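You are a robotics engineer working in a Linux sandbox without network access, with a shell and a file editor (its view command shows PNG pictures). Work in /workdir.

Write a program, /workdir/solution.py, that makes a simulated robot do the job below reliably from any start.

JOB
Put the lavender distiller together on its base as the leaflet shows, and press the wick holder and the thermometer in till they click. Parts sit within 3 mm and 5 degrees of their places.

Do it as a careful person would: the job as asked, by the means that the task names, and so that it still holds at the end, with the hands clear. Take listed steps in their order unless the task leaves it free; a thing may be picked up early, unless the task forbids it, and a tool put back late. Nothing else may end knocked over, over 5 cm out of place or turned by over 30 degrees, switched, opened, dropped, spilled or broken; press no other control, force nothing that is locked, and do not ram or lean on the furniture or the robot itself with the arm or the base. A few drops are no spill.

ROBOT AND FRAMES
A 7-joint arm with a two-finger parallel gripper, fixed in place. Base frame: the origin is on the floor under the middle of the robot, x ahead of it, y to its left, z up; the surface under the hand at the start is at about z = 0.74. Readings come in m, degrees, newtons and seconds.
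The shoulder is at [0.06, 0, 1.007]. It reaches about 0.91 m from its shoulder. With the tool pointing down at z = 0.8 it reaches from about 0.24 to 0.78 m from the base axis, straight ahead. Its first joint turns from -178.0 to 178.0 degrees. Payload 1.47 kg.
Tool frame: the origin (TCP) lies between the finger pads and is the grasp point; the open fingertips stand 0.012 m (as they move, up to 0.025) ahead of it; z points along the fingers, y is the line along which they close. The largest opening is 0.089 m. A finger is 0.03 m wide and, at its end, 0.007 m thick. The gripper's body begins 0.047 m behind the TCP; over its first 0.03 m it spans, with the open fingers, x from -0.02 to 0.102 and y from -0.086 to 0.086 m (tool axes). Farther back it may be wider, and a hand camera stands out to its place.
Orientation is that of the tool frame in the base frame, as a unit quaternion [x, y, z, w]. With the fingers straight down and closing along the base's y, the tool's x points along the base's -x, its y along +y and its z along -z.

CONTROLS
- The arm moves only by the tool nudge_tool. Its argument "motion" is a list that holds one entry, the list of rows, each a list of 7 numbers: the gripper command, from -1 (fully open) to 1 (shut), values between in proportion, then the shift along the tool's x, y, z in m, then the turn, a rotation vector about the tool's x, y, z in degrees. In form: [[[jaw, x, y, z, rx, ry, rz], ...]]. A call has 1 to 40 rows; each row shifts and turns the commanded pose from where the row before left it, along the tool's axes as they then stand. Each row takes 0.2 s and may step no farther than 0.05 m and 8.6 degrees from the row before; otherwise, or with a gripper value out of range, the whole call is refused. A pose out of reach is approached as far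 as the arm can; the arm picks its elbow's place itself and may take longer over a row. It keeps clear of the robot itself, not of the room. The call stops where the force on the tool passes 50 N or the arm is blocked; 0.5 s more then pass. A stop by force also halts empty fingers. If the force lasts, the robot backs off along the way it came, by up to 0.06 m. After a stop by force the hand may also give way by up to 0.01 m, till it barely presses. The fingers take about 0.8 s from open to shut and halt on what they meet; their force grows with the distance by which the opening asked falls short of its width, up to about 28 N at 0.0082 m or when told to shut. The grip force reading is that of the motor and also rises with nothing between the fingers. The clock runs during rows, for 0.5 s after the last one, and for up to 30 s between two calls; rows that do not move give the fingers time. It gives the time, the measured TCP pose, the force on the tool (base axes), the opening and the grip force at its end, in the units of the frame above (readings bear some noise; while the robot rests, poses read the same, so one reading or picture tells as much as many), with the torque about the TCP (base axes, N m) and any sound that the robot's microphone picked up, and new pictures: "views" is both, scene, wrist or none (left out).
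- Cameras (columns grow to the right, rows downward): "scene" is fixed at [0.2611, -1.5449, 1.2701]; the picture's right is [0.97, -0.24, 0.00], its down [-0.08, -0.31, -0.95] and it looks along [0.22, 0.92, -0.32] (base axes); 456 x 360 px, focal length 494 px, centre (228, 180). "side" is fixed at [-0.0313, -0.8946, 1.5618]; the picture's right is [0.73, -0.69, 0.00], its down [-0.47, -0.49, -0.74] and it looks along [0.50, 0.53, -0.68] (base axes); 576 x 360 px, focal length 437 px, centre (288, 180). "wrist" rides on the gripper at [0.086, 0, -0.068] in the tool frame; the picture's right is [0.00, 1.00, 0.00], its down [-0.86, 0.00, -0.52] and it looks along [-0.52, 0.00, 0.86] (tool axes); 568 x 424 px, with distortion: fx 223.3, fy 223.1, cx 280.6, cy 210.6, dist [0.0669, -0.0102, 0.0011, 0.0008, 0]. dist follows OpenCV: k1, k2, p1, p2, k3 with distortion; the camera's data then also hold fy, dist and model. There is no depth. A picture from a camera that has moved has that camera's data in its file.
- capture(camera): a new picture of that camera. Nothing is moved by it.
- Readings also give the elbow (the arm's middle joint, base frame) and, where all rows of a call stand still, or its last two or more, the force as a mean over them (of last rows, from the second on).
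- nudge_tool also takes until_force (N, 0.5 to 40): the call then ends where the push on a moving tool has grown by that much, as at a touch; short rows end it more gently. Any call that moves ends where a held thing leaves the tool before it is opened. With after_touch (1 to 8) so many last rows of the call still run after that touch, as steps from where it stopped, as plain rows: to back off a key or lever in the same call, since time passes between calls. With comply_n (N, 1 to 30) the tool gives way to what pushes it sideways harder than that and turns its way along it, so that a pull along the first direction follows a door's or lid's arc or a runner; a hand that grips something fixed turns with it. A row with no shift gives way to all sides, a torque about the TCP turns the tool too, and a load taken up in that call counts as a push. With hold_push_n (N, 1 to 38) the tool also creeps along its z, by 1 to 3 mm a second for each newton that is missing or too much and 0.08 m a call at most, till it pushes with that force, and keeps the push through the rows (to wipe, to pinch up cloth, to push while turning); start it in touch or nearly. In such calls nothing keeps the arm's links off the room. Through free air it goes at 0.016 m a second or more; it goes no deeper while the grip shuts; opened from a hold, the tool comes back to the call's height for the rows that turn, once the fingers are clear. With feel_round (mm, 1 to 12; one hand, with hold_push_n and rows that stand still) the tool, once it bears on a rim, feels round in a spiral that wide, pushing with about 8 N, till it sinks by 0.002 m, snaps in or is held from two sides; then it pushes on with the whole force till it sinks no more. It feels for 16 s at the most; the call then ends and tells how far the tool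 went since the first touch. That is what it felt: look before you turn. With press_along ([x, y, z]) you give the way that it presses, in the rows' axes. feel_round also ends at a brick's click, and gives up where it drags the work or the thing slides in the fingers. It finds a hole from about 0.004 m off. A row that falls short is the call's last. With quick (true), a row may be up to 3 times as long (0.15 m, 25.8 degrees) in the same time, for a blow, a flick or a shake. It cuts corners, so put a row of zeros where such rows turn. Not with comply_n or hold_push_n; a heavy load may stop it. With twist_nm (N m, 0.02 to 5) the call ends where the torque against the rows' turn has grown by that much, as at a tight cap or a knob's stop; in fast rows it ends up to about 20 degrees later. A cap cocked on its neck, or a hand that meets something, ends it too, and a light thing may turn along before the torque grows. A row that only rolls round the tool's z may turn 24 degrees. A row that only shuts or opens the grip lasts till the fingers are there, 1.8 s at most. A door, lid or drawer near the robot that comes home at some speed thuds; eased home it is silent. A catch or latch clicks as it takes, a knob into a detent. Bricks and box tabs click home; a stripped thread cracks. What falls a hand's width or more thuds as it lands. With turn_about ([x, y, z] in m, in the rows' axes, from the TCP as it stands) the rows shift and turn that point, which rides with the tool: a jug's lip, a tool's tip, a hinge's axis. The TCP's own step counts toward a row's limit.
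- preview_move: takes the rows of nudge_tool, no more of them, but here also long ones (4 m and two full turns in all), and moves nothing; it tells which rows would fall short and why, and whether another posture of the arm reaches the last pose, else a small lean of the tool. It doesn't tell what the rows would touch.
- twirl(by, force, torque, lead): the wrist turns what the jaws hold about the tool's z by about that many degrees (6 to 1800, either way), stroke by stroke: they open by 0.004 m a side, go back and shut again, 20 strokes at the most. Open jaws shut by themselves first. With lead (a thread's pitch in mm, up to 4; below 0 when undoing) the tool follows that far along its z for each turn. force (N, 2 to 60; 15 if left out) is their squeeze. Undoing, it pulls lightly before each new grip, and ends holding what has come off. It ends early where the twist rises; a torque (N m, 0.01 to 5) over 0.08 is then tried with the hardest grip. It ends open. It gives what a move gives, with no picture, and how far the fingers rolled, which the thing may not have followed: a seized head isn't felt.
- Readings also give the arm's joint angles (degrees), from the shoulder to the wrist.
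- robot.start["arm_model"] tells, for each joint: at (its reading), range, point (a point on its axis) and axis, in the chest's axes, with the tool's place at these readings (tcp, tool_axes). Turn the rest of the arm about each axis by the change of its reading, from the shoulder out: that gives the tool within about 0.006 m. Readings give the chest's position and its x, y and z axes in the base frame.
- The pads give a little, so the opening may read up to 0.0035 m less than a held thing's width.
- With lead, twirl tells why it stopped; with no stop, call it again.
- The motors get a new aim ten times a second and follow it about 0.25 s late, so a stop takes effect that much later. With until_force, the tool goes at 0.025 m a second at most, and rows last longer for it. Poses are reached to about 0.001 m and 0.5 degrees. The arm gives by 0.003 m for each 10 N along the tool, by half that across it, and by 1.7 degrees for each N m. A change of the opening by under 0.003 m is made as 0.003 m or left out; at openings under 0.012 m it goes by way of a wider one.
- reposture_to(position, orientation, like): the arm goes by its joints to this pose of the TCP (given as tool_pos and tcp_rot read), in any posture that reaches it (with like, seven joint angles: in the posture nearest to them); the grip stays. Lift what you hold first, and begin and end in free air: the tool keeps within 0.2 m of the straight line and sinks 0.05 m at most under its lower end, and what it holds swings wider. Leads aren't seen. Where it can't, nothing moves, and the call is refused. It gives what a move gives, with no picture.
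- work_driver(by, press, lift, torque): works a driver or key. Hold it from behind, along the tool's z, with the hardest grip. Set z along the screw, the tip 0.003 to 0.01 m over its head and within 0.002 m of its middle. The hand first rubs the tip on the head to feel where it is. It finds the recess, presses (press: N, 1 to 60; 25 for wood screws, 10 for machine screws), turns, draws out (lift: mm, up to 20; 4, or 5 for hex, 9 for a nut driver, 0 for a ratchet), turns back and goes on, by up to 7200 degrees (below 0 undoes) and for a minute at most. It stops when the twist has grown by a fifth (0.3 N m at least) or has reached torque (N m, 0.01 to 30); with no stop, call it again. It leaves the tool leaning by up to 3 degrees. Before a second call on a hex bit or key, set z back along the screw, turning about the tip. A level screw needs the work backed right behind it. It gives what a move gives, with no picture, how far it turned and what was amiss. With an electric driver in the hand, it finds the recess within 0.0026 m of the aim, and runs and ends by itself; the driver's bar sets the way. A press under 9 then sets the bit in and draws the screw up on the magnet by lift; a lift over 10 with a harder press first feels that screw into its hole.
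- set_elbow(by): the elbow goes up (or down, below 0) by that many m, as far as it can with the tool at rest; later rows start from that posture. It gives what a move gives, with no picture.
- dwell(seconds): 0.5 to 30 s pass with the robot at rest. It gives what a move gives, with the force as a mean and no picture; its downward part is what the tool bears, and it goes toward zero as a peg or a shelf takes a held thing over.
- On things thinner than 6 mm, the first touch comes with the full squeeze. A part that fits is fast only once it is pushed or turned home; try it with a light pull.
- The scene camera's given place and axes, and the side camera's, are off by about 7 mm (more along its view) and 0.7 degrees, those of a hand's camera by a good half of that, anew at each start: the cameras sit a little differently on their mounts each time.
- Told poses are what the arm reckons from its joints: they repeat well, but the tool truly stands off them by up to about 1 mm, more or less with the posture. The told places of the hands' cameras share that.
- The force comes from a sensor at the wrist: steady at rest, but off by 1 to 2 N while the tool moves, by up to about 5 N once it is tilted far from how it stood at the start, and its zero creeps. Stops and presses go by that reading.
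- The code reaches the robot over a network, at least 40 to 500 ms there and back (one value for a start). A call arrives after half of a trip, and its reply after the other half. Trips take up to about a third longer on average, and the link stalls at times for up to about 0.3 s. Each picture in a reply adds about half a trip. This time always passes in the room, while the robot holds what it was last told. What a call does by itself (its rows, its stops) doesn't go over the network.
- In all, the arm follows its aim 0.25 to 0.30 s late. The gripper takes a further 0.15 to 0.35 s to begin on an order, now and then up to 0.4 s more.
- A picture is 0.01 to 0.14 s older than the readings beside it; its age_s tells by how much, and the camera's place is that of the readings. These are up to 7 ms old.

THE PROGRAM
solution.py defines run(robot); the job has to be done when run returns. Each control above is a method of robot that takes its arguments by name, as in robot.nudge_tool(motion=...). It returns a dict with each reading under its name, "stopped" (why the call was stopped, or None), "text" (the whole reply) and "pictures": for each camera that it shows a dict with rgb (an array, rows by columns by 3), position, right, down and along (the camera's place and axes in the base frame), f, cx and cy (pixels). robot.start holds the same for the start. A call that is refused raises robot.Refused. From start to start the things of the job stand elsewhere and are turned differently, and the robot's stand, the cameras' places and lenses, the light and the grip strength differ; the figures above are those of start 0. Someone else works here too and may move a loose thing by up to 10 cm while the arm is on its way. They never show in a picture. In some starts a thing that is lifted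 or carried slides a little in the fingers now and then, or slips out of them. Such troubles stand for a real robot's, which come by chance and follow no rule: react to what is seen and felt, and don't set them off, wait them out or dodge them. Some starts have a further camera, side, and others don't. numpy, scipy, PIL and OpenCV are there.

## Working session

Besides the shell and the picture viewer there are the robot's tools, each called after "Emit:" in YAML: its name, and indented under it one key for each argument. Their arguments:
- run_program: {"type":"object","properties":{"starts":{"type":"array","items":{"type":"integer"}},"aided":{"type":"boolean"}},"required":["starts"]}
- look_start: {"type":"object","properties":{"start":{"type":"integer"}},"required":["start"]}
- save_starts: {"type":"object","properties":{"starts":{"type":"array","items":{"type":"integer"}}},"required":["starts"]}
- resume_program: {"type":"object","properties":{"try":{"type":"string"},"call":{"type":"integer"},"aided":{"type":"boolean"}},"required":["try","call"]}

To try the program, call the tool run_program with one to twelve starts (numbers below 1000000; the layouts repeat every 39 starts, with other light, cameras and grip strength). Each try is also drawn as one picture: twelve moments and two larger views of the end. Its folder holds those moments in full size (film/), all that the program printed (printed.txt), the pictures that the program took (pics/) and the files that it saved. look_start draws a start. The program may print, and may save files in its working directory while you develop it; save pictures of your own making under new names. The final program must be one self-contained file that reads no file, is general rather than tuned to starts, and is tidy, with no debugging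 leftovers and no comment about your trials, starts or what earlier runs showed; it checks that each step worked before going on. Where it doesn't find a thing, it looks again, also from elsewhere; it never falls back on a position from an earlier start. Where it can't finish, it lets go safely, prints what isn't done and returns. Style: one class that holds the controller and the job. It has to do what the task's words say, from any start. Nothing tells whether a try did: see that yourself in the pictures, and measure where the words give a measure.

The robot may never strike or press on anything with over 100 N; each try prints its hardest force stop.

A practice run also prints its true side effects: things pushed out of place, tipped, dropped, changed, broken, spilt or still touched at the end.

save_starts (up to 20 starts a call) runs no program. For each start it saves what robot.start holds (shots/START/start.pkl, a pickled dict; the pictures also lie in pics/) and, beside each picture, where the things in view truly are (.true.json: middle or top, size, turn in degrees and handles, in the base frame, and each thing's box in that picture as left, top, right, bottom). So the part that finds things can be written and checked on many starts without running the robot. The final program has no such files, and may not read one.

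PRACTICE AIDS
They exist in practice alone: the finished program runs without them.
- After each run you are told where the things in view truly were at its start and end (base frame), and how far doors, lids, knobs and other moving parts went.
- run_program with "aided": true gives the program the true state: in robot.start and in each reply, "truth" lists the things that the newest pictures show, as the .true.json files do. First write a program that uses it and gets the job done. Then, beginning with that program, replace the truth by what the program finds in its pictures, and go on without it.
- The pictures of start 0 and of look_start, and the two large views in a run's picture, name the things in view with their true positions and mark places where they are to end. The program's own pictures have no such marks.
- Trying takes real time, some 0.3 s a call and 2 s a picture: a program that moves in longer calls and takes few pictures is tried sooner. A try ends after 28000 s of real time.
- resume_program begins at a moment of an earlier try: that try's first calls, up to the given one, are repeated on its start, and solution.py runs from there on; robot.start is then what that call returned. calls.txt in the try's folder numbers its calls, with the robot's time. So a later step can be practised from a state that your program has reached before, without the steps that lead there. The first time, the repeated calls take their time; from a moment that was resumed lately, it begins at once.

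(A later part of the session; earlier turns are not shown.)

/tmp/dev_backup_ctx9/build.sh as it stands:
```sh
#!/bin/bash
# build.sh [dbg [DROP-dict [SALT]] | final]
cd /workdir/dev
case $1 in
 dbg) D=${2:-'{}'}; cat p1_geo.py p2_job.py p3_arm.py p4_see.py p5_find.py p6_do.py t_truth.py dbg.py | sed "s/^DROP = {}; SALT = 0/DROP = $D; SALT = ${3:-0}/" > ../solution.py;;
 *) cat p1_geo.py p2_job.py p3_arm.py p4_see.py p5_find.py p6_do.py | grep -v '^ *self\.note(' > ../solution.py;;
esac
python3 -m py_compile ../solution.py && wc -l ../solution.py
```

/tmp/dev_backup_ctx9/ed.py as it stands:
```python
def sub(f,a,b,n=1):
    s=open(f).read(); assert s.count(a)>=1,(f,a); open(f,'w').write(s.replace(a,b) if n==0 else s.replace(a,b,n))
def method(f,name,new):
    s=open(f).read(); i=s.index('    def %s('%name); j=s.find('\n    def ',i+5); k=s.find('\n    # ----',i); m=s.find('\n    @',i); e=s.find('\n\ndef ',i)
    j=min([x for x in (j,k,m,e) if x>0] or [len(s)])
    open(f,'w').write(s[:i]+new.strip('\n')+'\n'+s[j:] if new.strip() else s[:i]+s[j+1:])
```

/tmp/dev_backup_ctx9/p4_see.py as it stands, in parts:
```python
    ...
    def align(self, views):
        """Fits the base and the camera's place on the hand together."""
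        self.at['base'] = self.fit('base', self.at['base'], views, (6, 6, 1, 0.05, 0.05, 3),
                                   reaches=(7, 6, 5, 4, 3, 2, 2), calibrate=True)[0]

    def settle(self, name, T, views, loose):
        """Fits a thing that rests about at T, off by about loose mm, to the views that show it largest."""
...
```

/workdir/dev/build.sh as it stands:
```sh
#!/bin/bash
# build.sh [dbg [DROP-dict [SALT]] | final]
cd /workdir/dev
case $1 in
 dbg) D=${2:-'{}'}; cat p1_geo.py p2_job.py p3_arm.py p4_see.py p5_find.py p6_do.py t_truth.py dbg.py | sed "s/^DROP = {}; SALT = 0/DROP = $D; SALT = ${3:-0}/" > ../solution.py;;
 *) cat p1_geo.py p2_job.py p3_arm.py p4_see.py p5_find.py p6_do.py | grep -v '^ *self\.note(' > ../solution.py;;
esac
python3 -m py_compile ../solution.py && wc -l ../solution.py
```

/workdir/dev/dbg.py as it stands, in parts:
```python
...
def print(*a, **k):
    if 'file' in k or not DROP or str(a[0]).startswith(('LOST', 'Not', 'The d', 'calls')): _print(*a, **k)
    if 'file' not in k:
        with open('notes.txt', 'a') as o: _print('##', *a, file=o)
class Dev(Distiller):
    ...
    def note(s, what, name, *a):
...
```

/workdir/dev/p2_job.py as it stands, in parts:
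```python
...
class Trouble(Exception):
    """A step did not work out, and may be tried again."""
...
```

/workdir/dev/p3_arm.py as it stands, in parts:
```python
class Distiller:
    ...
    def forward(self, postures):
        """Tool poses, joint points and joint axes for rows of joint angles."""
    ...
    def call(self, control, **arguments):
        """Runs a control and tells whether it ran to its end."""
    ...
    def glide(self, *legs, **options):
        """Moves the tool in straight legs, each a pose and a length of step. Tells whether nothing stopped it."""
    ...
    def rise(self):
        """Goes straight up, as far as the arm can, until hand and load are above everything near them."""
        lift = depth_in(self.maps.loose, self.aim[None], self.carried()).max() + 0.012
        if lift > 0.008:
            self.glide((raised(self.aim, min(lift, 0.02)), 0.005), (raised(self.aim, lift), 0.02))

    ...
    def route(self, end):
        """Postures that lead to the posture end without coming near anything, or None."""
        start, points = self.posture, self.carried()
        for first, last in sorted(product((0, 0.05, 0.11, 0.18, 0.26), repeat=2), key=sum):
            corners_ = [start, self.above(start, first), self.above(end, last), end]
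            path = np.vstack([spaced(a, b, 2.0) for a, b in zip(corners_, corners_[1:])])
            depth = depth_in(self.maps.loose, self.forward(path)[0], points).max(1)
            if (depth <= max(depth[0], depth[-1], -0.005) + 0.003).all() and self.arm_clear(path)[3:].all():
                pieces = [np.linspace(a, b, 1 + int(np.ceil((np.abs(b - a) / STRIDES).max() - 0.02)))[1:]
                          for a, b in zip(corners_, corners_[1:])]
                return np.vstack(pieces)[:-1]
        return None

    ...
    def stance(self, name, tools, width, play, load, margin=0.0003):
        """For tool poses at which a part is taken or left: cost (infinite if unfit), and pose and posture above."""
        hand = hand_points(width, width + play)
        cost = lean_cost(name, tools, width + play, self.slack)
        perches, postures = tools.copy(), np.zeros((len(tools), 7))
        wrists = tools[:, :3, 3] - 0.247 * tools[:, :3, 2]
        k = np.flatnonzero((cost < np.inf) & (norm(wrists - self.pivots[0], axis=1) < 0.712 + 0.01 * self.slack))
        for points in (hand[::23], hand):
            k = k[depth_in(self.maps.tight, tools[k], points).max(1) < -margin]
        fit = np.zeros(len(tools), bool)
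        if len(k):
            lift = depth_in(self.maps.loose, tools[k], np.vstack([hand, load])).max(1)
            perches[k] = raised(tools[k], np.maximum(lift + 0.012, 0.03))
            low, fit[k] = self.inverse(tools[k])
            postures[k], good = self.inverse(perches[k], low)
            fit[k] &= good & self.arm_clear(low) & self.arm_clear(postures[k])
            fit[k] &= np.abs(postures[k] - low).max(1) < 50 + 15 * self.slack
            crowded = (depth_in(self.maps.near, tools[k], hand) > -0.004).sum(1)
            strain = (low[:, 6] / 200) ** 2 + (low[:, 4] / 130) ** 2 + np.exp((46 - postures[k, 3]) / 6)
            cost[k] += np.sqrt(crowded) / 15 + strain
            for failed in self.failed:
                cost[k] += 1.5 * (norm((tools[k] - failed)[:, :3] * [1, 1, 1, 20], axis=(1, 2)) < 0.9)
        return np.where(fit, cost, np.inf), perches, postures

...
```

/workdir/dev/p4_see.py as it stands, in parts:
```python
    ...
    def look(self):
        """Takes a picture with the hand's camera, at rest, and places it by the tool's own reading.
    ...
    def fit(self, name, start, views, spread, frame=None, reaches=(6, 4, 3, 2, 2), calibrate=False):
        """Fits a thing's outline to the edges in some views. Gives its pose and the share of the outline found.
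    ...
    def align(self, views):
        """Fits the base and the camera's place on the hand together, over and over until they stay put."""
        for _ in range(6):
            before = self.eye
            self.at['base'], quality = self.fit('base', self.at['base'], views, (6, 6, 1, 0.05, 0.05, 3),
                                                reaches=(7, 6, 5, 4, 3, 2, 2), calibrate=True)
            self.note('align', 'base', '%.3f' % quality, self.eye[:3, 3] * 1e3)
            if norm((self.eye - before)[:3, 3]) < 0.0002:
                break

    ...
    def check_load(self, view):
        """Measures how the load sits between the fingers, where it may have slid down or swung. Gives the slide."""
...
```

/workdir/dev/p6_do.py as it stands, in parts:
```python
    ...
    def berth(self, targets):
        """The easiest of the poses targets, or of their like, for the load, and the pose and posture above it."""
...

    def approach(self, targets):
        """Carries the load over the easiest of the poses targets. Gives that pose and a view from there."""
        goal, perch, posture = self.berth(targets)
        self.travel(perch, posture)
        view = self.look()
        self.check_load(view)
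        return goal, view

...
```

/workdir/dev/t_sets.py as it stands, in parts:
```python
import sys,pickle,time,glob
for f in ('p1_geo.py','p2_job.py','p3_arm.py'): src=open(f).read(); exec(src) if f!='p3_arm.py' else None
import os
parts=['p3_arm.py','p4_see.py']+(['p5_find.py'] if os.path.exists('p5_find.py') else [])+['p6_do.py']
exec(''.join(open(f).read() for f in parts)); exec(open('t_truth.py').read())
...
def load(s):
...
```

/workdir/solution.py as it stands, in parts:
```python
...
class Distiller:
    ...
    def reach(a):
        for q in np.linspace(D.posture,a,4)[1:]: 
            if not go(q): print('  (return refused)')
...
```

```bash
cd /workdir/dev; mkdir -p old11; cp p*.py old11/; cat > e5.py <<'E'
exec(open('ed.py').read())
method('p3_arm.py','travel','''
    def swing(self, target, posture):
        """Takes the arm to a posture near by: by its joints or, if that is refused, along the tool's path there."""
        if self.call('reposture_to', position=target[:3, 3].tolist(), like=posture.tolist(),
                     orientation=Rotation.from_matrix(target[:3, :3]).as_quat().tolist()):
            self.aim = target
            return
        if 'refused' in self.state['stopped']:
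            way = self.forward(np.linspace(self.posture, posture, 6)[1:-1])[0]
            self.glide(*[(T, 0.02) for T in (*way, target)], until_force=12)
            self.note('glided', '', (self.tool - target)[:3, 3] * 1e3, self.posture - posture, self.state['stopped'])
            if norm((self.tool - target)[:3] * [1, 1, 1, 10]) < 0.06:
                return
            self.aim = self.tool
        if np.abs(posture - self.posture)[:6].max() > 12:
            self.barred.append(posture)
        raise Trouble(f'the arm did not get through: {self.state["stopped"]}')

    def travel(self, target, posture):
        """Takes the tool through free air to a pose, and plans anew where the arm strays from its postures."""
        self.rise()
        for _ in range(3):
            way = self.route(posture)
            for T, q in zip([*self.forward(way)[0][:-1], target], way) if way is not None else ():
                self.swing(T, q)
                if T is target:
                    return
                if np.abs(self.posture - q).max() > 45:
                    break
        raise Trouble('there is no free way for the arm')
''')
sub('p3_arm.py',"                return np.vstack(pieces)[:-1]\n","                return np.vstack([*np.vstack(pieces)[:-1], end])\n")
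sub('p3_arm.py','"""Postures that lead to the posture end without coming near anything, or None."""','"""Postures that lead up to the posture end without coming near anything, or None."""')
sub('p3_arm.py',"            cost[k] += np.sqrt(crowded) / 15 + strain\n","            cost[k] += np.sqrt(crowded) / 15 + strain + (np.minimum(low[:, 5], postures[k, 5]) < 8)\n")
method('p6_do.py','approach','''
    def approach(self, targets, tries=4):
        """Carries the load over the easiest of the poses targets in reach. Gives that pose and a view from there."""
        goal, perch, posture = self.berth(targets)
        try:
            self.travel(perch, posture)
        except Trouble:
            if self.load:
                self.failed += [goal @ inv(self.held), self.origin @ inv(self.taken)]
                if tries > 1:
                    return self.approach(targets, tries - 1)
            raise
        view = self.look()
        self.check_load(view)
        return goal, view
''')
sub('p4_see.py',"""            self.at['base'], quality = self.fit('base', self.at['base'], views, (6, 6, 1, 0.05, 0.05, 3),
                                                reaches=(7, 6, 5, 4, 3, 2, 2), calibrate=True)
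            self.note('align', 'base', '%.3f' % quality, self.eye[:3, 3] * 1e3)
""","""            self.at['base'] = self.fit('base', self.at['base'], views, (6, 6, 1, 0.05, 0.05, 3),
                                       reaches=(7, 6, 5, 4, 3, 2, 2), calibrate=True)[0]
            self.note('align', 'base', self.eye[:3, 3] * 1e3)
""")
E
python3 e5.py; grep -n "def route" -A14 p3_arm.py; cat t_plan.py | head -40
```

```text
153:    def route(self, end):
154-        """Postures that lead up to the posture end without coming near anything, or None."""
155-        start, points = self.posture, self.carried()
156-        for first, last in sorted(product((0, 0.05, 0.11, 0.18, 0.26), repeat=2), key=sum):
157-            corners_ = [start, self.above(start, first), self.above(end, last), end]
158-            path = np.vstack([spaced(a, b, 2.0) for a, b in zip(corners_, corners_[1:])])
159-            depth = depth_in(self.maps.loose, self.forward(path)[0], points).max(1)
160-            if (depth <= max(depth[0], depth[-1], -0.005) + 0.003).all() and self.arm_clear(path)[3:].all():
161-                pieces = [np.linspace(a, b, 1 + int(np.ceil((np.abs(b - a) / STRIDES).max() - 0.02)))[1:]
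162-                          for a, b in zip(corners_, corners_[1:])]
163-                return np.vstack([*np.vstack(pieces)[:-1], end])
164-        return None
165-
166-    def swing(self, target, posture):
167-        """Takes the arm to a posture near by: by its joints or, if that is refused, along the tool's path there."""
exec(open('t_dbg.py').read())
def trial(s,verbose):
    D=setup(s)
    out=[];t0=time.time()
    todo=[(n,False) for n in STEPS]
    if s in WORM: todo=[('worm',True)]+todo
    for n,aside in todo:
        for k in range(4):
            t=time.time()
            m=D.plan(n,D.at['base'][:3,3] if aside else None)
            if not m: out.append(f'FAIL {n}'); D.at[n]=D.goal(n); break
            held=inv(m.hold); sym=SYMMETRY.get(n,24)
            goals=(m.targets[:,None]@SPINS[::24//sym]).reshape(-1,4,4)
            c,p,q=D.stance(n,goals@m.hold,m.grasp.width,LEAVING,apply(held,cloud(n,.008)))
            k=c.argmin()
            D.state['joint angles']=m.posture; D.load=n; D.held=held; D.grasp=m.grasp
            way=D.route(q[k]); D.load=None
            lean=lambda T:int(angle(T[:3,2],-UP))
            if verbose: print(n,m.final,'cost %.1f'%m.grasp.cost,'lean',lean(m.perch),lean(p[k]),m.posture.round(),q[k].round(),'way',None if way is None else len(way),'%.1f %.1fs'%(c[k],time.time()-t))
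            if way is None: out.append(f'NOWAY {n}')
            if lean(p[k])>17 or lean(m.perch)>17 or not m.final or m.grasp.cost>2: out.append(f'{n[:5]}{"" if m.final else "*"}:{lean(m.perch)}/{lean(p[k])}')
            D.at[n]=goals[k]
            if m.final or aside: break
        else: out.append(f'LOOP {n}')
    print(s,'%.0fs'%(time.time()-t0),' '.join(out),flush=True)
a=[int(x) for x in sys.argv[1:]]
for s in a: trial(s,len(a)==1)
```

```bash
cd /workdir/dev; cat > e5.py <<'E'
exec(open('ed.py').read())
method('p3_arm.py','travel','''
    def travel(self, target, posture):
        """Takes the tool through free air to a pose, and plans anew where the arm strays from its postures."""
        self.rise()
        way, steps = self.route(posture), 0
        while way is not None and len(way) and steps < 24:
            self.swing(self.forward(way[:1])[0][0], way[0])
            way, steps = way[1:] if np.abs(self.posture - way[0]).max() < 45 else self.route(posture), steps + 1
        if way is None or len(way):
            raise Trouble('there is no free way for the arm')
        self.swing(target, posture)
''')
sub('p3_arm.py',"                return np.vstack([*np.vstack(pieces)[:-1], end])\n","                return np.vstack(pieces)[:-1]\n")
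sub('p3_arm.py','"""Postures that lead up to the posture end without','"""Postures that lead to the posture end without')
E
python3 e5.py; cat > t_ref4.py <<'E'
import pickle,glob,sys,numpy as np
np.set_printoptions(precision=0,suppress=True,linewidth=200)
dev=[]
for d in sorted(glob.glob('../runs/02[67]_*')):
    try: st,log=pickle.load(open(d+'/log.pkl','rb'))
    except FileNotFoundError: continue
    for name,kw,r in log:
        if name=='reposture_to' and not isinstance(r,str):
            e=np.abs(np.array(r['joint angles'])-kw['like']).max(); dev.append(e)
            if e>25: print(d[8:],np.array(kw['like']),np.array(r['joint angles']),r['stopped'])
    del log
print(len(dev),np.percentile(dev,[50,90,99,100]))
E
timeout 500 python3 t_ref4.py; export OMP_NUM_THREADS=1; ./build.sh dbg; timeout 300 python3 t_plan.py 13 7 35 38 21
```

```text
2752 [ 1.  4. 11. 20.]
2010 ../solution.py
13 15s wick *:17/17 wick *:65/24 lid:31/31
7 23s flask:24/24 wick *:0/0 wick *:65/24 funne:24/24 stand:31/32 bucke:31/31 worm:31/32 lid:32/32 swan :20/20 therm:31/31
35 12s worm*:0/0 wick *:0/0 wick *:65/24 stand:24/24 worm:41/48
38 10s wick *:0/0 wick *:65/23 funne:32/31 helme:24/24
21 11s flask:32/32 wick *:0/0 wick *:65/24 lid:23/24
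```

Emit:
run_program:
  starts: [13,40,38,161,168,177,187,188,193,178]
  aided: true

```text
start 13: the program ran to its end; ended at 923 s after 413 calls; force stops 0; side effects: none; picture: runs/029_start13/film.png
truly, at the start (base frame, m): distiller base middle [0.584, -0.157, 0.776], turned 74.0 degrees; spirit burner middle [0.325, 0.067, 0.754], turned -47.0 degrees; oil flask middle [0.302, -0.282, 0.768], turned -8.0 degrees; small funnel middle [0.362, -0.312, 0.755], turned 106.0 degrees; cooler stand middle [0.617, -0.404, 0.791], turned -107.0 degrees; copper pot middle [0.604, 0.082, 0.782], turned -97.0 degrees; sieve plate middle [0.46, 0.06, 0.75], turned -137.0 degrees; copper column middle [0.353, 0.167, 0.776], turned -41.0 degrees; lavender basket middle [0.559, 0.2, 0.768], turned -163.0 degrees; onion helmet middle [0.651, 0.235, 0.775], turned -102.0 degrees; cooling bucket middle [0.451, -0.389, 0.779], turned -165.0 degrees; copper worm middle [0.336, -0.053, 0.797], turned -46.0 degrees; bucket lid middle [0.649, -0.562, 0.751], turned 123.0 degrees; swan neck middle [0.345, -0.515, 0.8], turned -90.0 degrees; wick holder middle [0.37, -0.388, 0.749], turned -46.0 degrees; thermometer middle [0.38, -0.24, 0.776], turned -90.0 degrees
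truly, at the end (base frame, m): distiller base middle [0.584, -0.157, 0.776], turned 74.0 degrees; spirit burner middle [0.565, -0.229, 0.77], turned -128.0 degrees; oil flask middle [0.605, -0.085, 0.784], turned 20.0 degrees; small funnel middle [0.605, -0.085, 0.815], turned 105.0 degrees; cooler stand middle [0.605, -0.084, 0.807], turned -165.0 degrees; copper pot middle [0.564, -0.229, 0.848], turned -142.0 degrees; sieve plate middle [0.564, -0.23, 0.889], turned 163.0 degrees; copper column middle [0.564, -0.228, 0.918], turned -102.0 degrees; lavender basket middle [0.564, -0.229, 0.934], turned 167.0 degrees; onion helmet middle [0.564, -0.228, 0.98], turned -144.0 degrees; cooling bucket middle [0.605, -0.084, 0.891], turned -125.0 degrees; copper worm middle [0.604, -0.083, 0.896], turned -60.0 degrees; bucket lid middle [0.604, -0.083, 0.935], turned 166.0 degrees; swan neck middle [0.585, -0.156, 0.994], turned 74.0 degrees; thermometer middle [0.591, -0.132, 1.046], turned -76.0 degrees; leaflet middle [0.849, -0.428, 0.873], turned -88.0 degrees
The distiller is assembled.
calls 413 pics 126 real 1172 cpu 101 sim 923.1 eye [ 3.6 -0.3  3. ] [-0.1  0.1 -0.3]

start 40: the program ran to its end; ended at 995 s after 437 calls; force stops 0; side effects: none; picture: runs/029_start40/film.png
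truly, at the start (base frame, m): distiller base middle [0.501, 0.48, 0.776], turned 44.0 degrees; spirit burner middle [0.255, 0.488, 0.754], turned -60.0 degrees; oil flask middle [0.453, 0.123, 0.768], turned 54.0 degrees; small funnel middle [0.543, 0.161, 0.755], turned 167.0 degrees; cooler stand middle [0.768, 0.234, 0.791], turned -76.0 degrees; copper pot middle [0.37, 0.621, 0.782], turned -130.0 degrees; sieve plate middle [0.24, 0.766, 0.75], turned -85.0 degrees; copper column middle [0.291, 0.241, 0.776], turned -147.0 degrees; lavender basket middle [0.2, 0.349, 0.768], turned 20.0 degrees; onion helmet middle [0.148, 0.536, 0.775], turned -73.0 degrees; cooling bucket middle [0.602, 0.267, 0.779], turned -130.0 degrees; copper worm middle [0.354, 0.392, 0.766], turned 136.0 degrees; bucket lid middle [0.653, 0.079, 0.751], turned -41.0 degrees; swan neck middle [0.573, -0.014, 0.8], turned -45.0 degrees; wick holder middle [0.329, 0.457, 0.749], turned 148.0 degrees; thermometer middle [0.403, 0.205, 0.776], turned -45.0 degrees
truly, at the end (base frame, m): distiller base middle [0.501, 0.48, 0.776], turned 44.0 degrees; spirit burner middle [0.448, 0.429, 0.77], turned -61.0 degrees; oil flask middle [0.554, 0.533, 0.784], turned 83.0 degrees; small funnel middle [0.555, 0.533, 0.815], turned -142.0 degrees; cooler stand middle [0.554, 0.533, 0.807], turned -75.0 degrees; copper pot middle [0.447, 0.428, 0.848], turned -146.0 degrees; sieve plate middle [0.447, 0.429, 0.889], turned -115.0 degrees; copper column middle [0.448, 0.428, 0.918], turned -147.0 degrees; onion helmet middle [0.448, 0.428, 0.98], turned -114.0 degrees; cooling bucket middle [0.554, 0.533, 0.891], turned -71.0 degrees; copper worm middle [0.555, 0.533, 0.896], turned 149.0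 degrees; bucket lid middle [0.555, 0.533, 0.935], turned -11.0 degrees; swan neck middle [0.501, 0.481, 0.994], turned 44.0 degrees; thermometer middle [0.519, 0.498, 1.046], turned -46.0 degrees
The distiller is assembled.
calls 437 pics 135 real 1273 cpu 116 sim 994.9 eye [ 0.6 -4.8 -1. ] [ 0.1  0.3 -0.2]

start 38: the program ran to its end; ended at 966 s after 413 calls; force stops 0; side effects: none; picture: runs/029_start38/film.png
truly, at the start (base frame, m): distiller base middle [0.494, 0.42, 0.776], turned -38.0 degrees; spirit burner middle [0.218, 0.407, 0.754], turned 143.0 degrees; oil flask middle [0.415, 0.132, 0.768], turned 162.0 degrees; small funnel middle [0.342, 0.326, 0.751], turned -56.0 degrees; cooler stand middle [0.715, 0.199, 0.791], turned -119.0 degrees; copper pot middle [0.286, 0.637, 0.782], turned 136.0 degrees; sieve plate middle [0.191, 0.317, 0.75], turned 11.0 degrees; copper column middle [0.12, 0.441, 0.776], turned -147.0 degrees; lavender basket middle [0.144, 0.598, 0.768], turned 28.0 degrees; onion helmet middle [0.191, 0.762, 0.775], turned -137.0 degrees; cooling bucket middle [0.534, 0.157, 0.779], turned -42.0 degrees; copper worm middle [0.261, 0.483, 0.797], turned 130.0 degrees; bucket lid middle [0.75, 0.043, 0.751], turned 147.0 degrees; swan neck middle [0.573, -0.014, 0.8], turned -45.0 degrees; wick holder middle [0.031, 0.508, 0.749], turned -94.0 degrees; thermometer middle [0.403, 0.205, 0.776], turned -45.0 degrees
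truly, at the end (base frame, m): distiller base middle [0.494, 0.42, 0.776], turned -38.0 degrees; spirit burner middle [0.435, 0.466, 0.77], turned 134.0 degrees; oil flask middle [0.554, 0.375, 0.784], turned -175.0 degrees; small funnel middle [0.553, 0.375, 0.815], turned -136.0 degrees; cooler stand middle [0.553, 0.374, 0.807], turned -158.0 degrees; copper pot middle [0.435, 0.466, 0.848], turned 108.0 degrees; sieve plate middle [0.434, 0.467, 0.889], turned 62.0 degrees; copper column middle [0.435, 0.466, 0.918], turned -170.0 degrees; lavender basket middle [0.436, 0.466, 0.934], turned -9.0 degrees; onion helmet middle [0.436, 0.466, 0.98], turned -159.0 degrees; cooling bucket middle [0.554, 0.374, 0.891], turned -5.0 degrees; copper worm middle [0.554, 0.375, 0.896], turned 109.0 degrees; bucket lid middle [0.554, 0.375, 0.935], turned -176.0 degrees; swan neck middle [0.496, 0.421, 0.994], turned -38.0 degrees; wick holder middle [0.435, 0.466, 0.789], turned -130.0 degrees; thermometer middle [0.515, 0.405, 1.046], turned -26.0 degrees
The distiller is assembled.
calls 413 pics 125 real 1112 cpu 97 sim 966.1 eye [-2.8  3.8 -1.9] [-0.4 -0.3  0.2]

start 161: the program ran to its end; ended at 856 s after 414 calls; force stops 0; side effects: none; picture: runs/029_start161/film.png
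truly, at the start (base frame, m): distiller base middle [0.558, 0.337, 0.776], turned -37.0 degrees; spirit burner middle [0.347, 0.349, 0.754], turned 142.0 degrees; oil flask middle [0.823, 0.049, 0.768], turned -131.0 degrees; small funnel middle [0.172, 0.344, 0.755], turned 148.0 degrees; cooler stand middle [0.772, 0.184, 0.791], turned -36.0 degrees; copper pot middle [0.375, 0.482, 0.782], turned -46.0 degrees; sieve plate middle [0.468, 0.598, 0.75], turned -51.0 degrees; copper column middle [0.26, 0.41, 0.776], turned -22.0 degrees; lavender basket middle [0.363, 0.689, 0.768], turned 90.0 degrees; onion helmet middle [0.227, 0.55, 0.775], turned -41.0 degrees; cooling bucket middle [0.645, 0.095, 0.779], turned -71.0 degrees; copper worm middle [0.368, 0.154, 0.797], turned -39.0 degrees; bucket lid middle [0.457, 0.059, 0.751], turned 136.0 degrees; swan neck middle [0.644, -0.085, 0.8], turned -45.0 degrees; wick holder middle [0.297, 0.282, 0.749], turned 96.0 degrees; thermometer middle [0.474, 0.134, 0.776], turned -45.0 degrees
truly, at the end (base frame, m): distiller base middle [0.558, 0.337, 0.776], turned -37.0 degrees; spirit burner middle [0.498, 0.383, 0.77], turned 150.0 degrees; oil flask middle [0.617, 0.291, 0.784], turned -108.0 degrees; small funnel middle [0.617, 0.291, 0.815], turned 106.0 degrees; cooler stand middle [0.618, 0.292, 0.807], turned -37.0 degrees; copper pot middle [0.498, 0.382, 0.848], turned -69.0 degrees; sieve plate middle [0.499, 0.382, 0.889], turned -73.0 degrees; copper column middle [0.498, 0.382, 0.918], turned -45.0 degrees; lavender basket middle [0.497, 0.382, 0.934], turned 82.0 degrees; onion helmet middle [0.498, 0.382, 0.98], turned -75.0 degrees; cooling bucket middle [0.617, 0.291, 0.891], turned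 -46.0 degrees; copper worm middle [0.617, 0.292, 0.896], turned -36.0 degrees; bucket lid middle [0.617, 0.291, 0.935], turned 158.0 degrees; swan neck middle [0.557, 0.336, 0.994], turned -37.0 degrees; wick holder middle [0.498, 0.383, 0.789], turned 71.0 degrees; thermometer middle [0.577, 0.322, 1.046], turned -22.0 degrees
The distiller is assembled.
calls 414 pics 128 real 1061 cpu 97 sim 856.3 eye [ 3.7  3.4 -4.9] [-0.   0.2  0.1]

start 168: the program ran to its end; ended at 912 s after 428 calls; force stops 0; side effects: none; picture: runs/029_start168/film.png
truly, at the start (base frame, m): distiller base middle [0.566, 0.459, 0.776], turned 45.0 degrees; spirit burner middle [0.326, 0.4, 0.754], turned 128.0 degrees; oil flask middle [0.878, 0.142, 0.768], turned 7.0 degrees; small funnel middle [0.261, 0.314, 0.755], turned 8.0 degrees; cooler stand middle [0.72, 0.32, 0.791], turned 114.0 degrees; copper pot middle [0.405, 0.598, 0.782], turned -56.0 degrees; sieve plate middle [0.282, 0.531, 0.75], turned -3.0 degrees; copper column middle [0.374, 0.457, 0.776], turned 121.0 degrees; lavender basket middle [0.163, 0.568, 0.768], turned 123.0 degrees; onion helmet middle [0.343, 0.736, 0.775], turned 174.0 degrees; cooling bucket middle [0.613, 0.165, 0.779], turned -125.0 degrees; copper worm middle [0.477, 0.128, 0.797], turned -26.0 degrees; bucket lid middle [0.745, 0.056, 0.751], turned 116.0 degrees; swan neck middle [0.644, -0.014, 0.8], turned -45.0 degrees; wick holder middle [0.252, 0.463, 0.749], turned 22.0 degrees; thermometer middle [0.474, 0.205, 0.776], turned -45.0 degrees
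truly, at the end (base frame, m): distiller base middle [0.566, 0.459, 0.776], turned 45.0 degrees; spirit burner middle [0.513, 0.407, 0.77], turned 143.0 degrees; oil flask middle [0.619, 0.512, 0.784], turned 37.0 degrees; small funnel middle [0.62, 0.512, 0.815], turned 23.0 degrees; cooler stand middle [0.62, 0.512, 0.807], turned 166.0 degrees; copper pot middle [0.513, 0.406, 0.848], turned -71.0 degrees; sieve plate middle [0.514, 0.406, 0.889], turned -33.0 degrees; copper column middle [0.514, 0.406, 0.918], turned 121.0 degrees; lavender basket middle [0.514, 0.407, 0.934], turned 109.0 degrees; onion helmet middle [0.514, 0.407, 0.98], turned 145.0 degrees; cooling bucket middle [0.619, 0.512, 0.891], turned -79.0 degrees; copper worm middle [0.62, 0.513, 0.896], turned -17.0 degrees; bucket lid middle [0.619, 0.512, 0.935], turned 161.0 degrees; swan neck middle [0.567, 0.46, 0.994], turned 45.0 degrees; thermometer middle [0.584, 0.477, 1.046], turned 0.0 degrees
the wick holder moved
The distiller is assembled.
calls 428 pics 133 real 1106 cpu 107 sim 911.6 eye [ 2.4  1.6 -8.4] [-0.2  0.1  0.1]

start 177: the program ran to its end; ended at 970 s after 457 calls; force stops 0; side effects: none; picture: runs/029_start177/film.png
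truly, at the start (base frame, m): distiller base middle [0.56, 0.369, 0.776], turned -144.0 degrees; spirit burner middle [0.255, 0.266, 0.754], turned -19.0 degrees; oil flask middle [0.881, -0.059, 0.768], turned 57.0 degrees; small funnel middle [0.597, 0.124, 0.755], turned -65.0 degrees; cooler stand middle [0.658, 0.206, 0.791], turned -36.0 degrees; copper pot middle [0.449, 0.578, 0.782], turned -63.0 degrees; sieve plate middle [0.208, 0.382, 0.75], turned -70.0 degrees; copper column middle [0.333, 0.362, 0.776], turned 123.0 degrees; lavender basket middle [0.347, 0.465, 0.768], turned 12.0 degrees; onion helmet middle [0.312, 0.662, 0.775], turned -179.0 degrees; cooling bucket middle [0.698, 0.001, 0.779], turned 55.0 degrees; copper worm middle [0.387, 0.128, 0.797], turned -31.0 degrees; bucket lid middle [0.832, 0.056, 0.751], turned -41.0 degrees; swan neck middle [0.644, -0.085, 0.8], turned -45.0 degrees; wick holder middle [0.432, 0.049, 0.749], turned -124.0 degrees; thermometer middle [0.474, 0.134, 0.776], turned -45.0 degrees
truly, at the end (base frame, m): distiller base middle [0.56, 0.369, 0.776], turned -144.0 degrees; spirit burner middle [0.621, 0.413, 0.77], turned -43.0 degrees; oil flask middle [0.499, 0.325, 0.784], turned 144.0 degrees; small funnel middle [0.499, 0.325, 0.815], turned 21.0 degrees; cooler stand middle [0.499, 0.326, 0.807], turned -24.0 degrees; copper pot middle [0.62, 0.414, 0.848], turned -87.0 degrees; sieve plate middle [0.621, 0.414, 0.889], turned -80.0 degrees; copper column middle [0.62, 0.413, 0.918], turned 99.0 degrees; lavender basket middle [0.62, 0.413, 0.934], turned 45.0 degrees; onion helmet middle [0.62, 0.412, 0.98], turned 147.0 degrees; cooling bucket middle [0.498, 0.325, 0.891], turned 75.0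 degrees; copper worm middle [0.499, 0.325, 0.896], turned 3.0 degrees; bucket lid middle [0.498, 0.324, 0.935], turned -5.0 degrees; swan neck middle [0.559, 0.368, 0.994], turned -144.0 degrees; wick holder middle [0.621, 0.413, 0.789], turned -35.0 degrees; thermometer middle [0.539, 0.354, 1.046], turned -24.0 degrees
the stand moved
the helmet slipped out of the fingers
The distiller is assembled.
calls 457 pics 143 real 1164 cpu 114 sim 969.7 eye [-3.2  2.9 -5.4] [ 0.  -0.5 -0.2]

start 187: the program ran to its end; ended at 868 s after 439 calls; force stops 0; side effects: none; picture: runs/029_start187/film.png
truly, at the start (base frame, m): distiller base middle [0.576, 0.035, 0.776], turned -97.0 degrees; spirit burner middle [0.335, -0.068, 0.754], turned -87.0 degrees; oil flask middle [0.406, -0.342, 0.768], turned 75.0 degrees; small funnel middle [0.417, 0.029, 0.755], turned 42.0 degrees; cooler stand middle [0.565, -0.28, 0.791], turned 108.0 degrees; copper pot middle [0.63, 0.299, 0.782], turned 79.0 degrees; sieve plate middle [0.365, 0.239, 0.75], turned 142.0 degrees; copper column middle [0.429, 0.336, 0.776], turned 29.0 degrees; lavender basket middle [0.336, 0.346, 0.768], turned -178.0 degrees; onion helmet middle [0.465, 0.486, 0.775], turned -65.0 degrees; cooling bucket middle [0.414, -0.21, 0.779], turned 56.0 degrees; copper worm middle [0.276, 0.023, 0.797], turned -140.0 degrees; bucket lid middle [0.584, -0.424, 0.751], turned -120.0 degrees; swan neck middle [0.345, -0.365, 0.8], turned -90.0 degrees; wick holder middle [0.286, 0.158, 0.749], turned -22.0 degrees; thermometer middle [0.38, -0.09, 0.776], turned -90.0 degrees
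truly, at the end (base frame, m): distiller base middle [0.576, 0.035, 0.776], turned -97.0 degrees; spirit burner middle [0.586, 0.109, 0.77], turned -50.0 degrees; oil flask middle [0.567, -0.039, 0.784], turned 99.0 degrees; small funnel middle [0.567, -0.039, 0.815], turned 34.0 degrees; cooler stand middle [0.567, -0.04, 0.807], turned 143.0 degrees; copper pot middle [0.586, 0.109, 0.848], turned 57.0 degrees; sieve plate middle [0.586, 0.108, 0.889], turned 87.0 degrees; copper column middle [0.585, 0.109, 0.918], turned -8.0 degrees; lavender basket middle [0.585, 0.11, 0.934], turned 161.0 degrees; onion helmet middle [0.585, 0.109, 0.98], turned -105.0 degrees; cooling bucket middle [0.566, -0.039, 0.891], turned 78.0 degrees; copper worm middle [0.567, -0.039, 0.896], turned -161.0 degrees; bucket lid middle [0.566, -0.039, 0.935], turned -97.0 degrees; swan neck middle [0.576, 0.034, 0.994], turned -97.0 degrees; wick holder middle [0.586, 0.109, 0.789], turned -48.0 degrees; thermometer middle [0.573, 0.01, 1.046], turned -67.0 degrees
The distiller is assembled.
calls 439 pics 139 real 1064 cpu 108 sim 868.2 eye [1.1 4.2 1.6] [ 0.  -0.1  0.4]

start 188: the program ran to its end; ended at 1250 s after 556 calls; force stops 0; side effects: none; picture: runs/029_start188/film.png
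truly, at the start (base frame, m): distiller base middle [0.581, -0.201, 0.776], turned -5.0 degrees; spirit burner middle [0.404, -0.019, 0.754], turned 32.0 degrees; oil flask middle [0.455, -0.337, 0.768], turned -29.0 degrees; small funnel middle [0.315, -0.208, 0.755], turned 39.0 degrees; cooler stand middle [0.611, -0.529, 0.791], turned -66.0 degrees; copper pot middle [0.658, -0.02, 0.782], turned -80.0 degrees; sieve plate middle [0.34, 0.064, 0.75], turned -50.0 degrees; copper column middle [0.486, 0.009, 0.776], turned -85.0 degrees; lavender basket middle [0.474, 0.103, 0.768], turned -91.0 degrees; onion helmet middle [0.547, 0.29, 0.775], turned -122.0 degrees; cooling bucket middle [0.445, -0.444, 0.779], turned 160.0 degrees; copper worm middle [0.32, -0.086, 0.797], turned 82.0 degrees; bucket lid middle [0.484, -0.648, 0.751], turned -99.0 degrees; swan neck middle [0.345, -0.565, 0.8], turned -90.0 degrees; wick holder middle [0.281, -0.019, 0.749], turned -144.0 degrees; thermometer middle [0.38, -0.29, 0.776], turned -90.0 degrees
truly, at the end (base frame, m): distiller base middle [0.581, -0.201, 0.776], turned -5.0 degrees; spirit burner middle [0.506, -0.194, 0.77], turned -34.0 degrees; oil flask middle [0.656, -0.207, 0.784], turned -2.0 degrees; small funnel middle [0.656, -0.207, 0.815], turned 52.0 degrees; cooler stand middle [0.656, -0.207, 0.807], turned -5.0 degrees; copper pot middle [0.506, -0.195, 0.848], turned -98.0 degrees; sieve plate middle [0.507, -0.194, 0.889], turned -78.0 degrees; copper column middle [0.506, -0.195, 0.918], turned -105.0 degrees; lavender basket middle [0.565, -0.174, 0.778], turned -16.0 degrees; onion helmet middle [0.547, 0.29, 0.775], turned -122.0 degrees; cooling bucket middle [0.656, -0.206,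 0.891], turned -161.0 degrees; copper worm middle [0.656, -0.205, 0.896], turned 86.0 degrees; bucket lid middle [0.484, -0.648, 0.751], turned -99.0 degrees; swan neck middle [0.345, -0.565, 0.8], turned -90.0 degrees; wick holder middle [0.506, -0.194, 0.789], turned -69.0 degrees; thermometer middle [0.38, -0.29, 0.776], turned -90.0 degrees
the fingers missed the wick holder
the wick holder stands otherwise than it seemed
the wick holder stands otherwise than it seemed
the wick holder is not where it was
the wick holder stands otherwise than it seemed
the pot slipped out of the fingers
the stand moved
the sieve is about to slide out of the fingers
the basket slipped out of the fingers
the basket cannot be taken as it seems to lie
the basket cannot be taken as it seems to lie
the basket cannot be taken as it seems to lie
the basket cannot be taken as it seems to lie
DBG ABORT the basket cannot be taken as it seems to lie
Not done: basket, lid, helmet, swan neck, thermometer
calls 556 pics 179 real 1636 cpu 362 sim 1249.6 eye [-6.4  2.6 -9.3] [-0.3  0.6  0.9]

start 193: the program ran to its end; ended at 1257 s after 561 calls; force stops 0; side effects: none; picture: runs/029_start193/film.png
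truly, at the start (base frame, m): distiller base middle [0.494, 0.332, 0.776], turned -31.0 degrees; spirit burner middle [0.123, 0.557, 0.754], turned -174.0 degrees; oil flask middle [0.473, 0.104, 0.768], turned -165.0 degrees; small funnel middle [0.379, 0.141, 0.755], turned -42.0 degrees; cooler stand middle [0.702, 0.197, 0.791], turned -8.0 degrees; copper pot middle [0.152, 0.391, 0.782], turned -87.0 degrees; sieve plate middle [0.265, 0.317, 0.75], turned -35.0 degrees; copper column middle [0.094, 0.648, 0.776], turned 105.0 degrees; lavender basket middle [0.346, 0.49, 0.768], turned -153.0 degrees; onion helmet middle [0.232, 0.584, 0.775], turned 53.0 degrees; cooling bucket middle [0.607, 0.096, 0.779], turned 136.0 degrees; copper worm middle [0.399, 0.209, 0.798], turned -45.0 degrees; bucket lid middle [0.787, 0.053, 0.751], turned 133.0 degrees; swan neck middle [0.608, -0.049, 0.8], turned -45.0 degrees; wick holder middle [0.237, 0.239, 0.749], turned 13.0 degrees; thermometer middle [0.438, 0.17, 0.776], turned -45.0 degrees
truly, at the end (base frame, m): distiller base middle [0.492, 0.332, 0.776], turned -30.0 degrees; spirit burner middle [0.428, 0.37, 0.77], turned 155.0 degrees; oil flask middle [0.558, 0.294, 0.784], turned -154.0 degrees; small funnel middle [0.558, 0.294, 0.815], turned -37.0 degrees; cooler stand middle [0.558, 0.294, 0.807], turned -30.0 degrees; copper pot middle [0.428, 0.37, 0.848], turned -114.0 degrees; sieve plate middle [0.429, 0.37, 0.889], turned 37.0 degrees; copper column middle [0.429, 0.37, 0.918], turned 60.0 degrees; lavender basket middle [0.429, 0.37, 0.934], turned -168.0 degrees; onion helmet middle [0.428, 0.37, 0.98], turned 23.0 degrees; cooling bucket middle [0.557, 0.294, 0.891], turned 151.0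 degrees; copper worm middle [0.558, 0.294, 0.896], turned -42.0 degrees; bucket lid middle [0.558, 0.294, 0.935], turned 165.0 degrees; swan neck middle [0.493, 0.332, 0.994], turned -31.0 degrees; wick holder middle [0.428, 0.37, 0.789], turned 59.0 degrees; thermometer middle [0.514, 0.319, 1.046], turned -46.0 degrees
the wick holder slipped out of the fingers
the stand slipped out of the fingers
the lid slipped out of the fingers
The distiller is assembled.
calls 560 pics 167 real 1505 cpu 137 sim 1256.6 eye [ 1.2 -1.1  2.8] [-0.3 -0.  -0.3]

start 178: the program did not end by itself; ended at 860 s after 360 calls; force stops 0; side effects: alembic worm is still touched; picture: runs/029_start178/film.png
truly, at the start (base frame, m): distiller base middle [0.653, -0.122, 0.776], turned 2.0 degrees; spirit burner middle [0.325, -0.276, 0.754], turned 42.0 degrees; oil flask middle [0.381, -0.601, 0.768], turned -61.0 degrees; small funnel middle [0.388, 0.069, 0.755], turned -120.0 degrees; cooler stand middle [0.619, -0.309, 0.791], turned 113.0 degrees; copper pot middle [0.706, 0.053, 0.782], turned -70.0 degrees; sieve plate middle [0.338, 0.177, 0.75], turned -73.0 degrees; copper column middle [0.547, 0.248, 0.776], turned 91.0 degrees; lavender basket middle [0.527, 0.07, 0.768], turned -71.0 degrees; onion helmet middle [0.52, 0.371, 0.775], turned 125.0 degrees; cooling bucket middle [0.426, -0.266, 0.779], turned 17.0 degrees; copper worm middle [0.473, -0.063, 0.767], turned -82.0 degrees; bucket lid middle [0.505, -0.539, 0.751], turned 36.0 degrees; swan neck middle [0.345, -0.465, 0.8], turned -90.0 degrees; wick holder middle [0.332, 0.26, 0.749], turned -179.0 degrees; thermometer middle [0.38, -0.19, 0.776], turned -90.0 degrees
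truly, at the end (base frame, m): distiller base middle [0.653, -0.122, 0.776], turned 2.0 degrees; spirit burner middle [0.577, -0.125, 0.77], turned 39.0 degrees; oil flask middle [0.727, -0.12, 0.784], turned -15.0 degrees; small funnel middle [0.727, -0.121, 0.815], turned -148.0 degrees; cooler stand middle [0.728, -0.121, 0.807], turned 122.0 degrees; copper pot middle [0.578, -0.124, 0.848], turned -84.0 degrees; sieve plate middle [0.579, -0.124, 0.889], turned -87.0 degrees; copper column middle [0.578, -0.125, 0.918], turned 48.0 degrees; lavender basket middle [0.527, 0.07, 0.768], turned -71.0 degrees; onion helmet middle [0.52, 0.371, 0.775], turned 125.0 degrees; cooling bucket middle [0.728, -0.121, 0.891], turned 94.0 degrees; copper worm middle [0.734, -0.124, 0.917], turned -94.0 degrees; bucket lid middle [0.505, -0.539, 0.751], turned 36.0 degrees; swan neck middle [0.345, -0.465, 0.8], turned -90.0 degrees; wick holder middle [0.577, -0.125, 0.789], turned 79.0 degrees; thermometer middle [0.38, -0.19, 0.776], turned -90.0 degrees
the sieve slipped out of the fingers
the worm turned in the fingers
the worm cannot be set down as it is held
```

```bash
cd /workdir/runs; tail -25 029_start178/notes.txt | cut -c1-230; tail -12 029_start178/trace.txt | cut -c1-260; cat 029_start178/printed.txt | tail; ls 029_start178; tail -3 029_start178/calls.txt | cut -c1-300; dmesg 2>/dev/null | tail -5
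```

```text
317 refine column moved [-0.8 -0.   0.3] [ 0.1 -0.   0. ] q 0.59 e 3.0 vs truth [-0.2 -0.3  0.3]
326 identify worm 1.02 tilt 90 off 90; 0.75 tilt 89 off 90; 0.34 tilt 0 off 89;
326 refine worm moved [-0.  -0.  -0.5] [ 0.4 -2.2 -0. ] q 0.70 e 2.7 vs truth [ 0.6  0.8 -0.6]
326 plan worm True cost 0.8 lean 42 [ 65.  42.   0.  70. -24. 103. -30.]
331 refine worm moved [ 0.3 -0.3 -0.8] [-4.5 39.4  0.3] q 0.66 e 3.0 vs truth [ 0.8  0.5 -0.3]
333 refine worm moved [-0.1  0.3  0.5] [-0.  -0.9 -0.1] q 0.65 e 2.4 vs truth [0.8 0.8 0.1]
335 width worm 20.8 of 20.6
337 load worm moved [-0.1  0.4 -0.3] q 0.48 alt [-5.9  0.  -7.3] [ 0.1 -4.6  0. ] q 0.55  vs truth [-1.1  1.2 -1.8] tilt 89.5/87.0
337 swung worm [  2.5   3.  -22.2] [12.   1.7  1.8] q 0.48 -> 0.54
341 load worm moved [ 0.4  0.1 -0.3] q 0.42 alt [-5.2 -0.6 -4.2] [ 0.2 -3.8  0.2] q 0.56 SLID vs truth [-3.3  0.4 -5.2] tilt 0.3/8.0
341 refine bucket moved [-0.2 -0.1 -0.1] [ 0. -0.  0.] q 0.60 e 2.5 vs truth [0.5 0.8 1. ]
343 sink worm [-0.2 -0.5 16.5] [0.2, -0.3, 1.7] [0.14, 0.19, 0.02]
345 load worm moved [ 0.  -0.4 -0.1] q 0.41 alt [ 1.1 -0.6 -0.9] [ 0.2 -0.2  0.2] q 0.45  vs truth [-4.8  0.6 -4.1] tilt 0.3/9.0
345 swung worm [-2.7  1.8  1.4] [ 1.   1.6 -0. ] q 0.41 -> 0.53
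346 sink worm [-0.3 -0.4 17.6] [0.2, 0.0, 1.8] [0.12, 0.18, 0.01]
348 sink worm [-0.5 -0.2 17.6] [0.3, 0.2, 2.0] [0.11, 0.21, -0.04]
350 sink worm [-0.3  0.3 17.7] [0.6, -0.3, 1.6] [0.18, 0.14, 0.04]
352 sink worm [ 0.  -0.2 17.7] [0.6, -0.3, 1.8] [0.15, 0.2, 0.02]
354 sink worm [-0.5  0.  17.5] [0.3, -0.1, 2.0] [0.11, 0.22, -0.04]
356 sink worm [ 0.2 -0.2 17.7] [0.2, -0.3, 2.2] [0.14, 0.21, 0.02]
358 sink worm [ 0.1 -0.2 17.6] [0.4, -0.2, 1.9] [0.14, 0.19, 0.0]
360 load worm moved [ 0.2  0.  -0.8] q 0.47 alt [ 1.7  0.4 -2.5] [-0.1 -0.6 -0.1] q 0.50  vs truth [-3.5  0.7 -5.5] tilt 0.1/10.0
360 swung worm [ 29.  -15.1   5.7] [ -8.4 -16.1   0.2] q 0.47 -> 0.63
## the worm turned in the fingers
## the worm cannot be set down as it is held
349 nudge_tool t=842.4 real=1.7 p=[0.715, -0.1136, 0.9745] w=0.0208 F=[0.2, -0.2, 0.5] q=[-0.5, 17.5, -11.9, 109.6, -85.1, 11.4, 97.7]   
350 nudge_tool t=844.4 real=2.7 p=[0.7146, -0.1121, 0.9731] w=0.0208 F=[0.6, -0.3, 1.6] q=[-0.2, 17.6, -12.0, 109.7, -86.2, 11.4, 98.9] 3.5 stopped in row 6: the force on the tool changed by as much as was asked; the commanded pos 
351 nudge_tool t=845.5 real=2.2 p=[0.7144, -0.1123, 0.9746] w=0.0208 F=[0.6, -0.2, 0.3] q=[-0.4, 17.4, -11.9, 109.8, -85.2, 11.6, 97.8]   
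352 nudge_tool t=847.5 real=4.2 p=[0.7137, -0.1128, 0.9731] w=0.0208 F=[0.6, -0.3, 1.8] q=[-0.3, 17.4, -12.1, 109.9, -86.3, 11.4, 98.9] 3.5 stopped in row 6: the force on the tool changed by as much as was asked; the commanded pos 
353 nudge_tool t=848.6 real=2.6 p=[0.7136, -0.1128, 0.9747] w=0.0208 F=[0.2, 0.0, 0.4] q=[-0.4, 17.3, -12.0, 109.9, -85.4, 11.5, 98.0]   
354 nudge_tool t=850.6 real=3.1 p=[0.7128, -0.1137, 0.9729] w=0.0208 F=[0.3, -0.1, 2.0] q=[-0.1, 17.4, -12.3, 109.9, -87.4, 11.5, 99.9] 3.5 stopped in row 6: the force on the tool changed by as much as was asked; the commanded pos 
355 nudge_tool t=851.8 real=2.7 p=[0.7129, -0.1141, 0.9745] w=0.0208 F=[0.0, 0.0, -0.2] q=[-0.3, 17.2, -12.2, 110.0, -86.5, 11.5, 99.0]   
356 nudge_tool t=853.7 real=3.0 p=[0.7143, -0.1148, 0.9731] w=0.0208 F=[0.2, -0.3, 2.2] q=[-0.2, 17.6, -12.3, 109.6, -87.2, 11.3, 99.8] 3.5 stopped in row 6: the force on the tool changed by as much as was asked; the commanded pos 
357 nudge_tool t=855.0 real=2.2 p=[0.7142, -0.115, 0.9746] w=0.0208 F=[0.1, 0.3, 0.5] q=[-0.4, 17.4, -12.2, 109.7, -86.2, 11.4, 98.7]   
358 nudge_tool t=857.0 real=3.3 p=[0.7154, -0.1146, 0.973] w=0.0208 F=[0.4, -0.2, 1.9] q=[-0.2, 17.7, -12.3, 109.5, -86.9, 11.4, 99.5] 3.5 stopped in row 6: the force on the tool changed by as much as was asked; the commanded pos 
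359 nudge_tool t=858.2 real=2.4 p=[0.7149, -0.1146, 0.9746] w=0.0208 F=[0.1, 0.1, 0.6] q=[-0.4, 17.6, -12.2, 109.6, -86.1, 11.4, 98.6]   
360 nudge_tool t=859.4 real=1.9 p=[0.7151, -0.1145, 0.9749] w=0.0208 F=[0.0, -0.2, 0.6] q=[-0.3, 17.6, -12.2, 109.5, -86.1, 11.4, 98.6]   
the sieve slipped out of the fingers
the worm turned in the fingers
the worm cannot be set down as it is held
calls.txt
film
film.png
notes.txt
pics
printed.txt
solution.py
trace.txt
358 857.0 s nudge_tool
359 858.2 s nudge_tool
360 859.4 s nudge_tool
```

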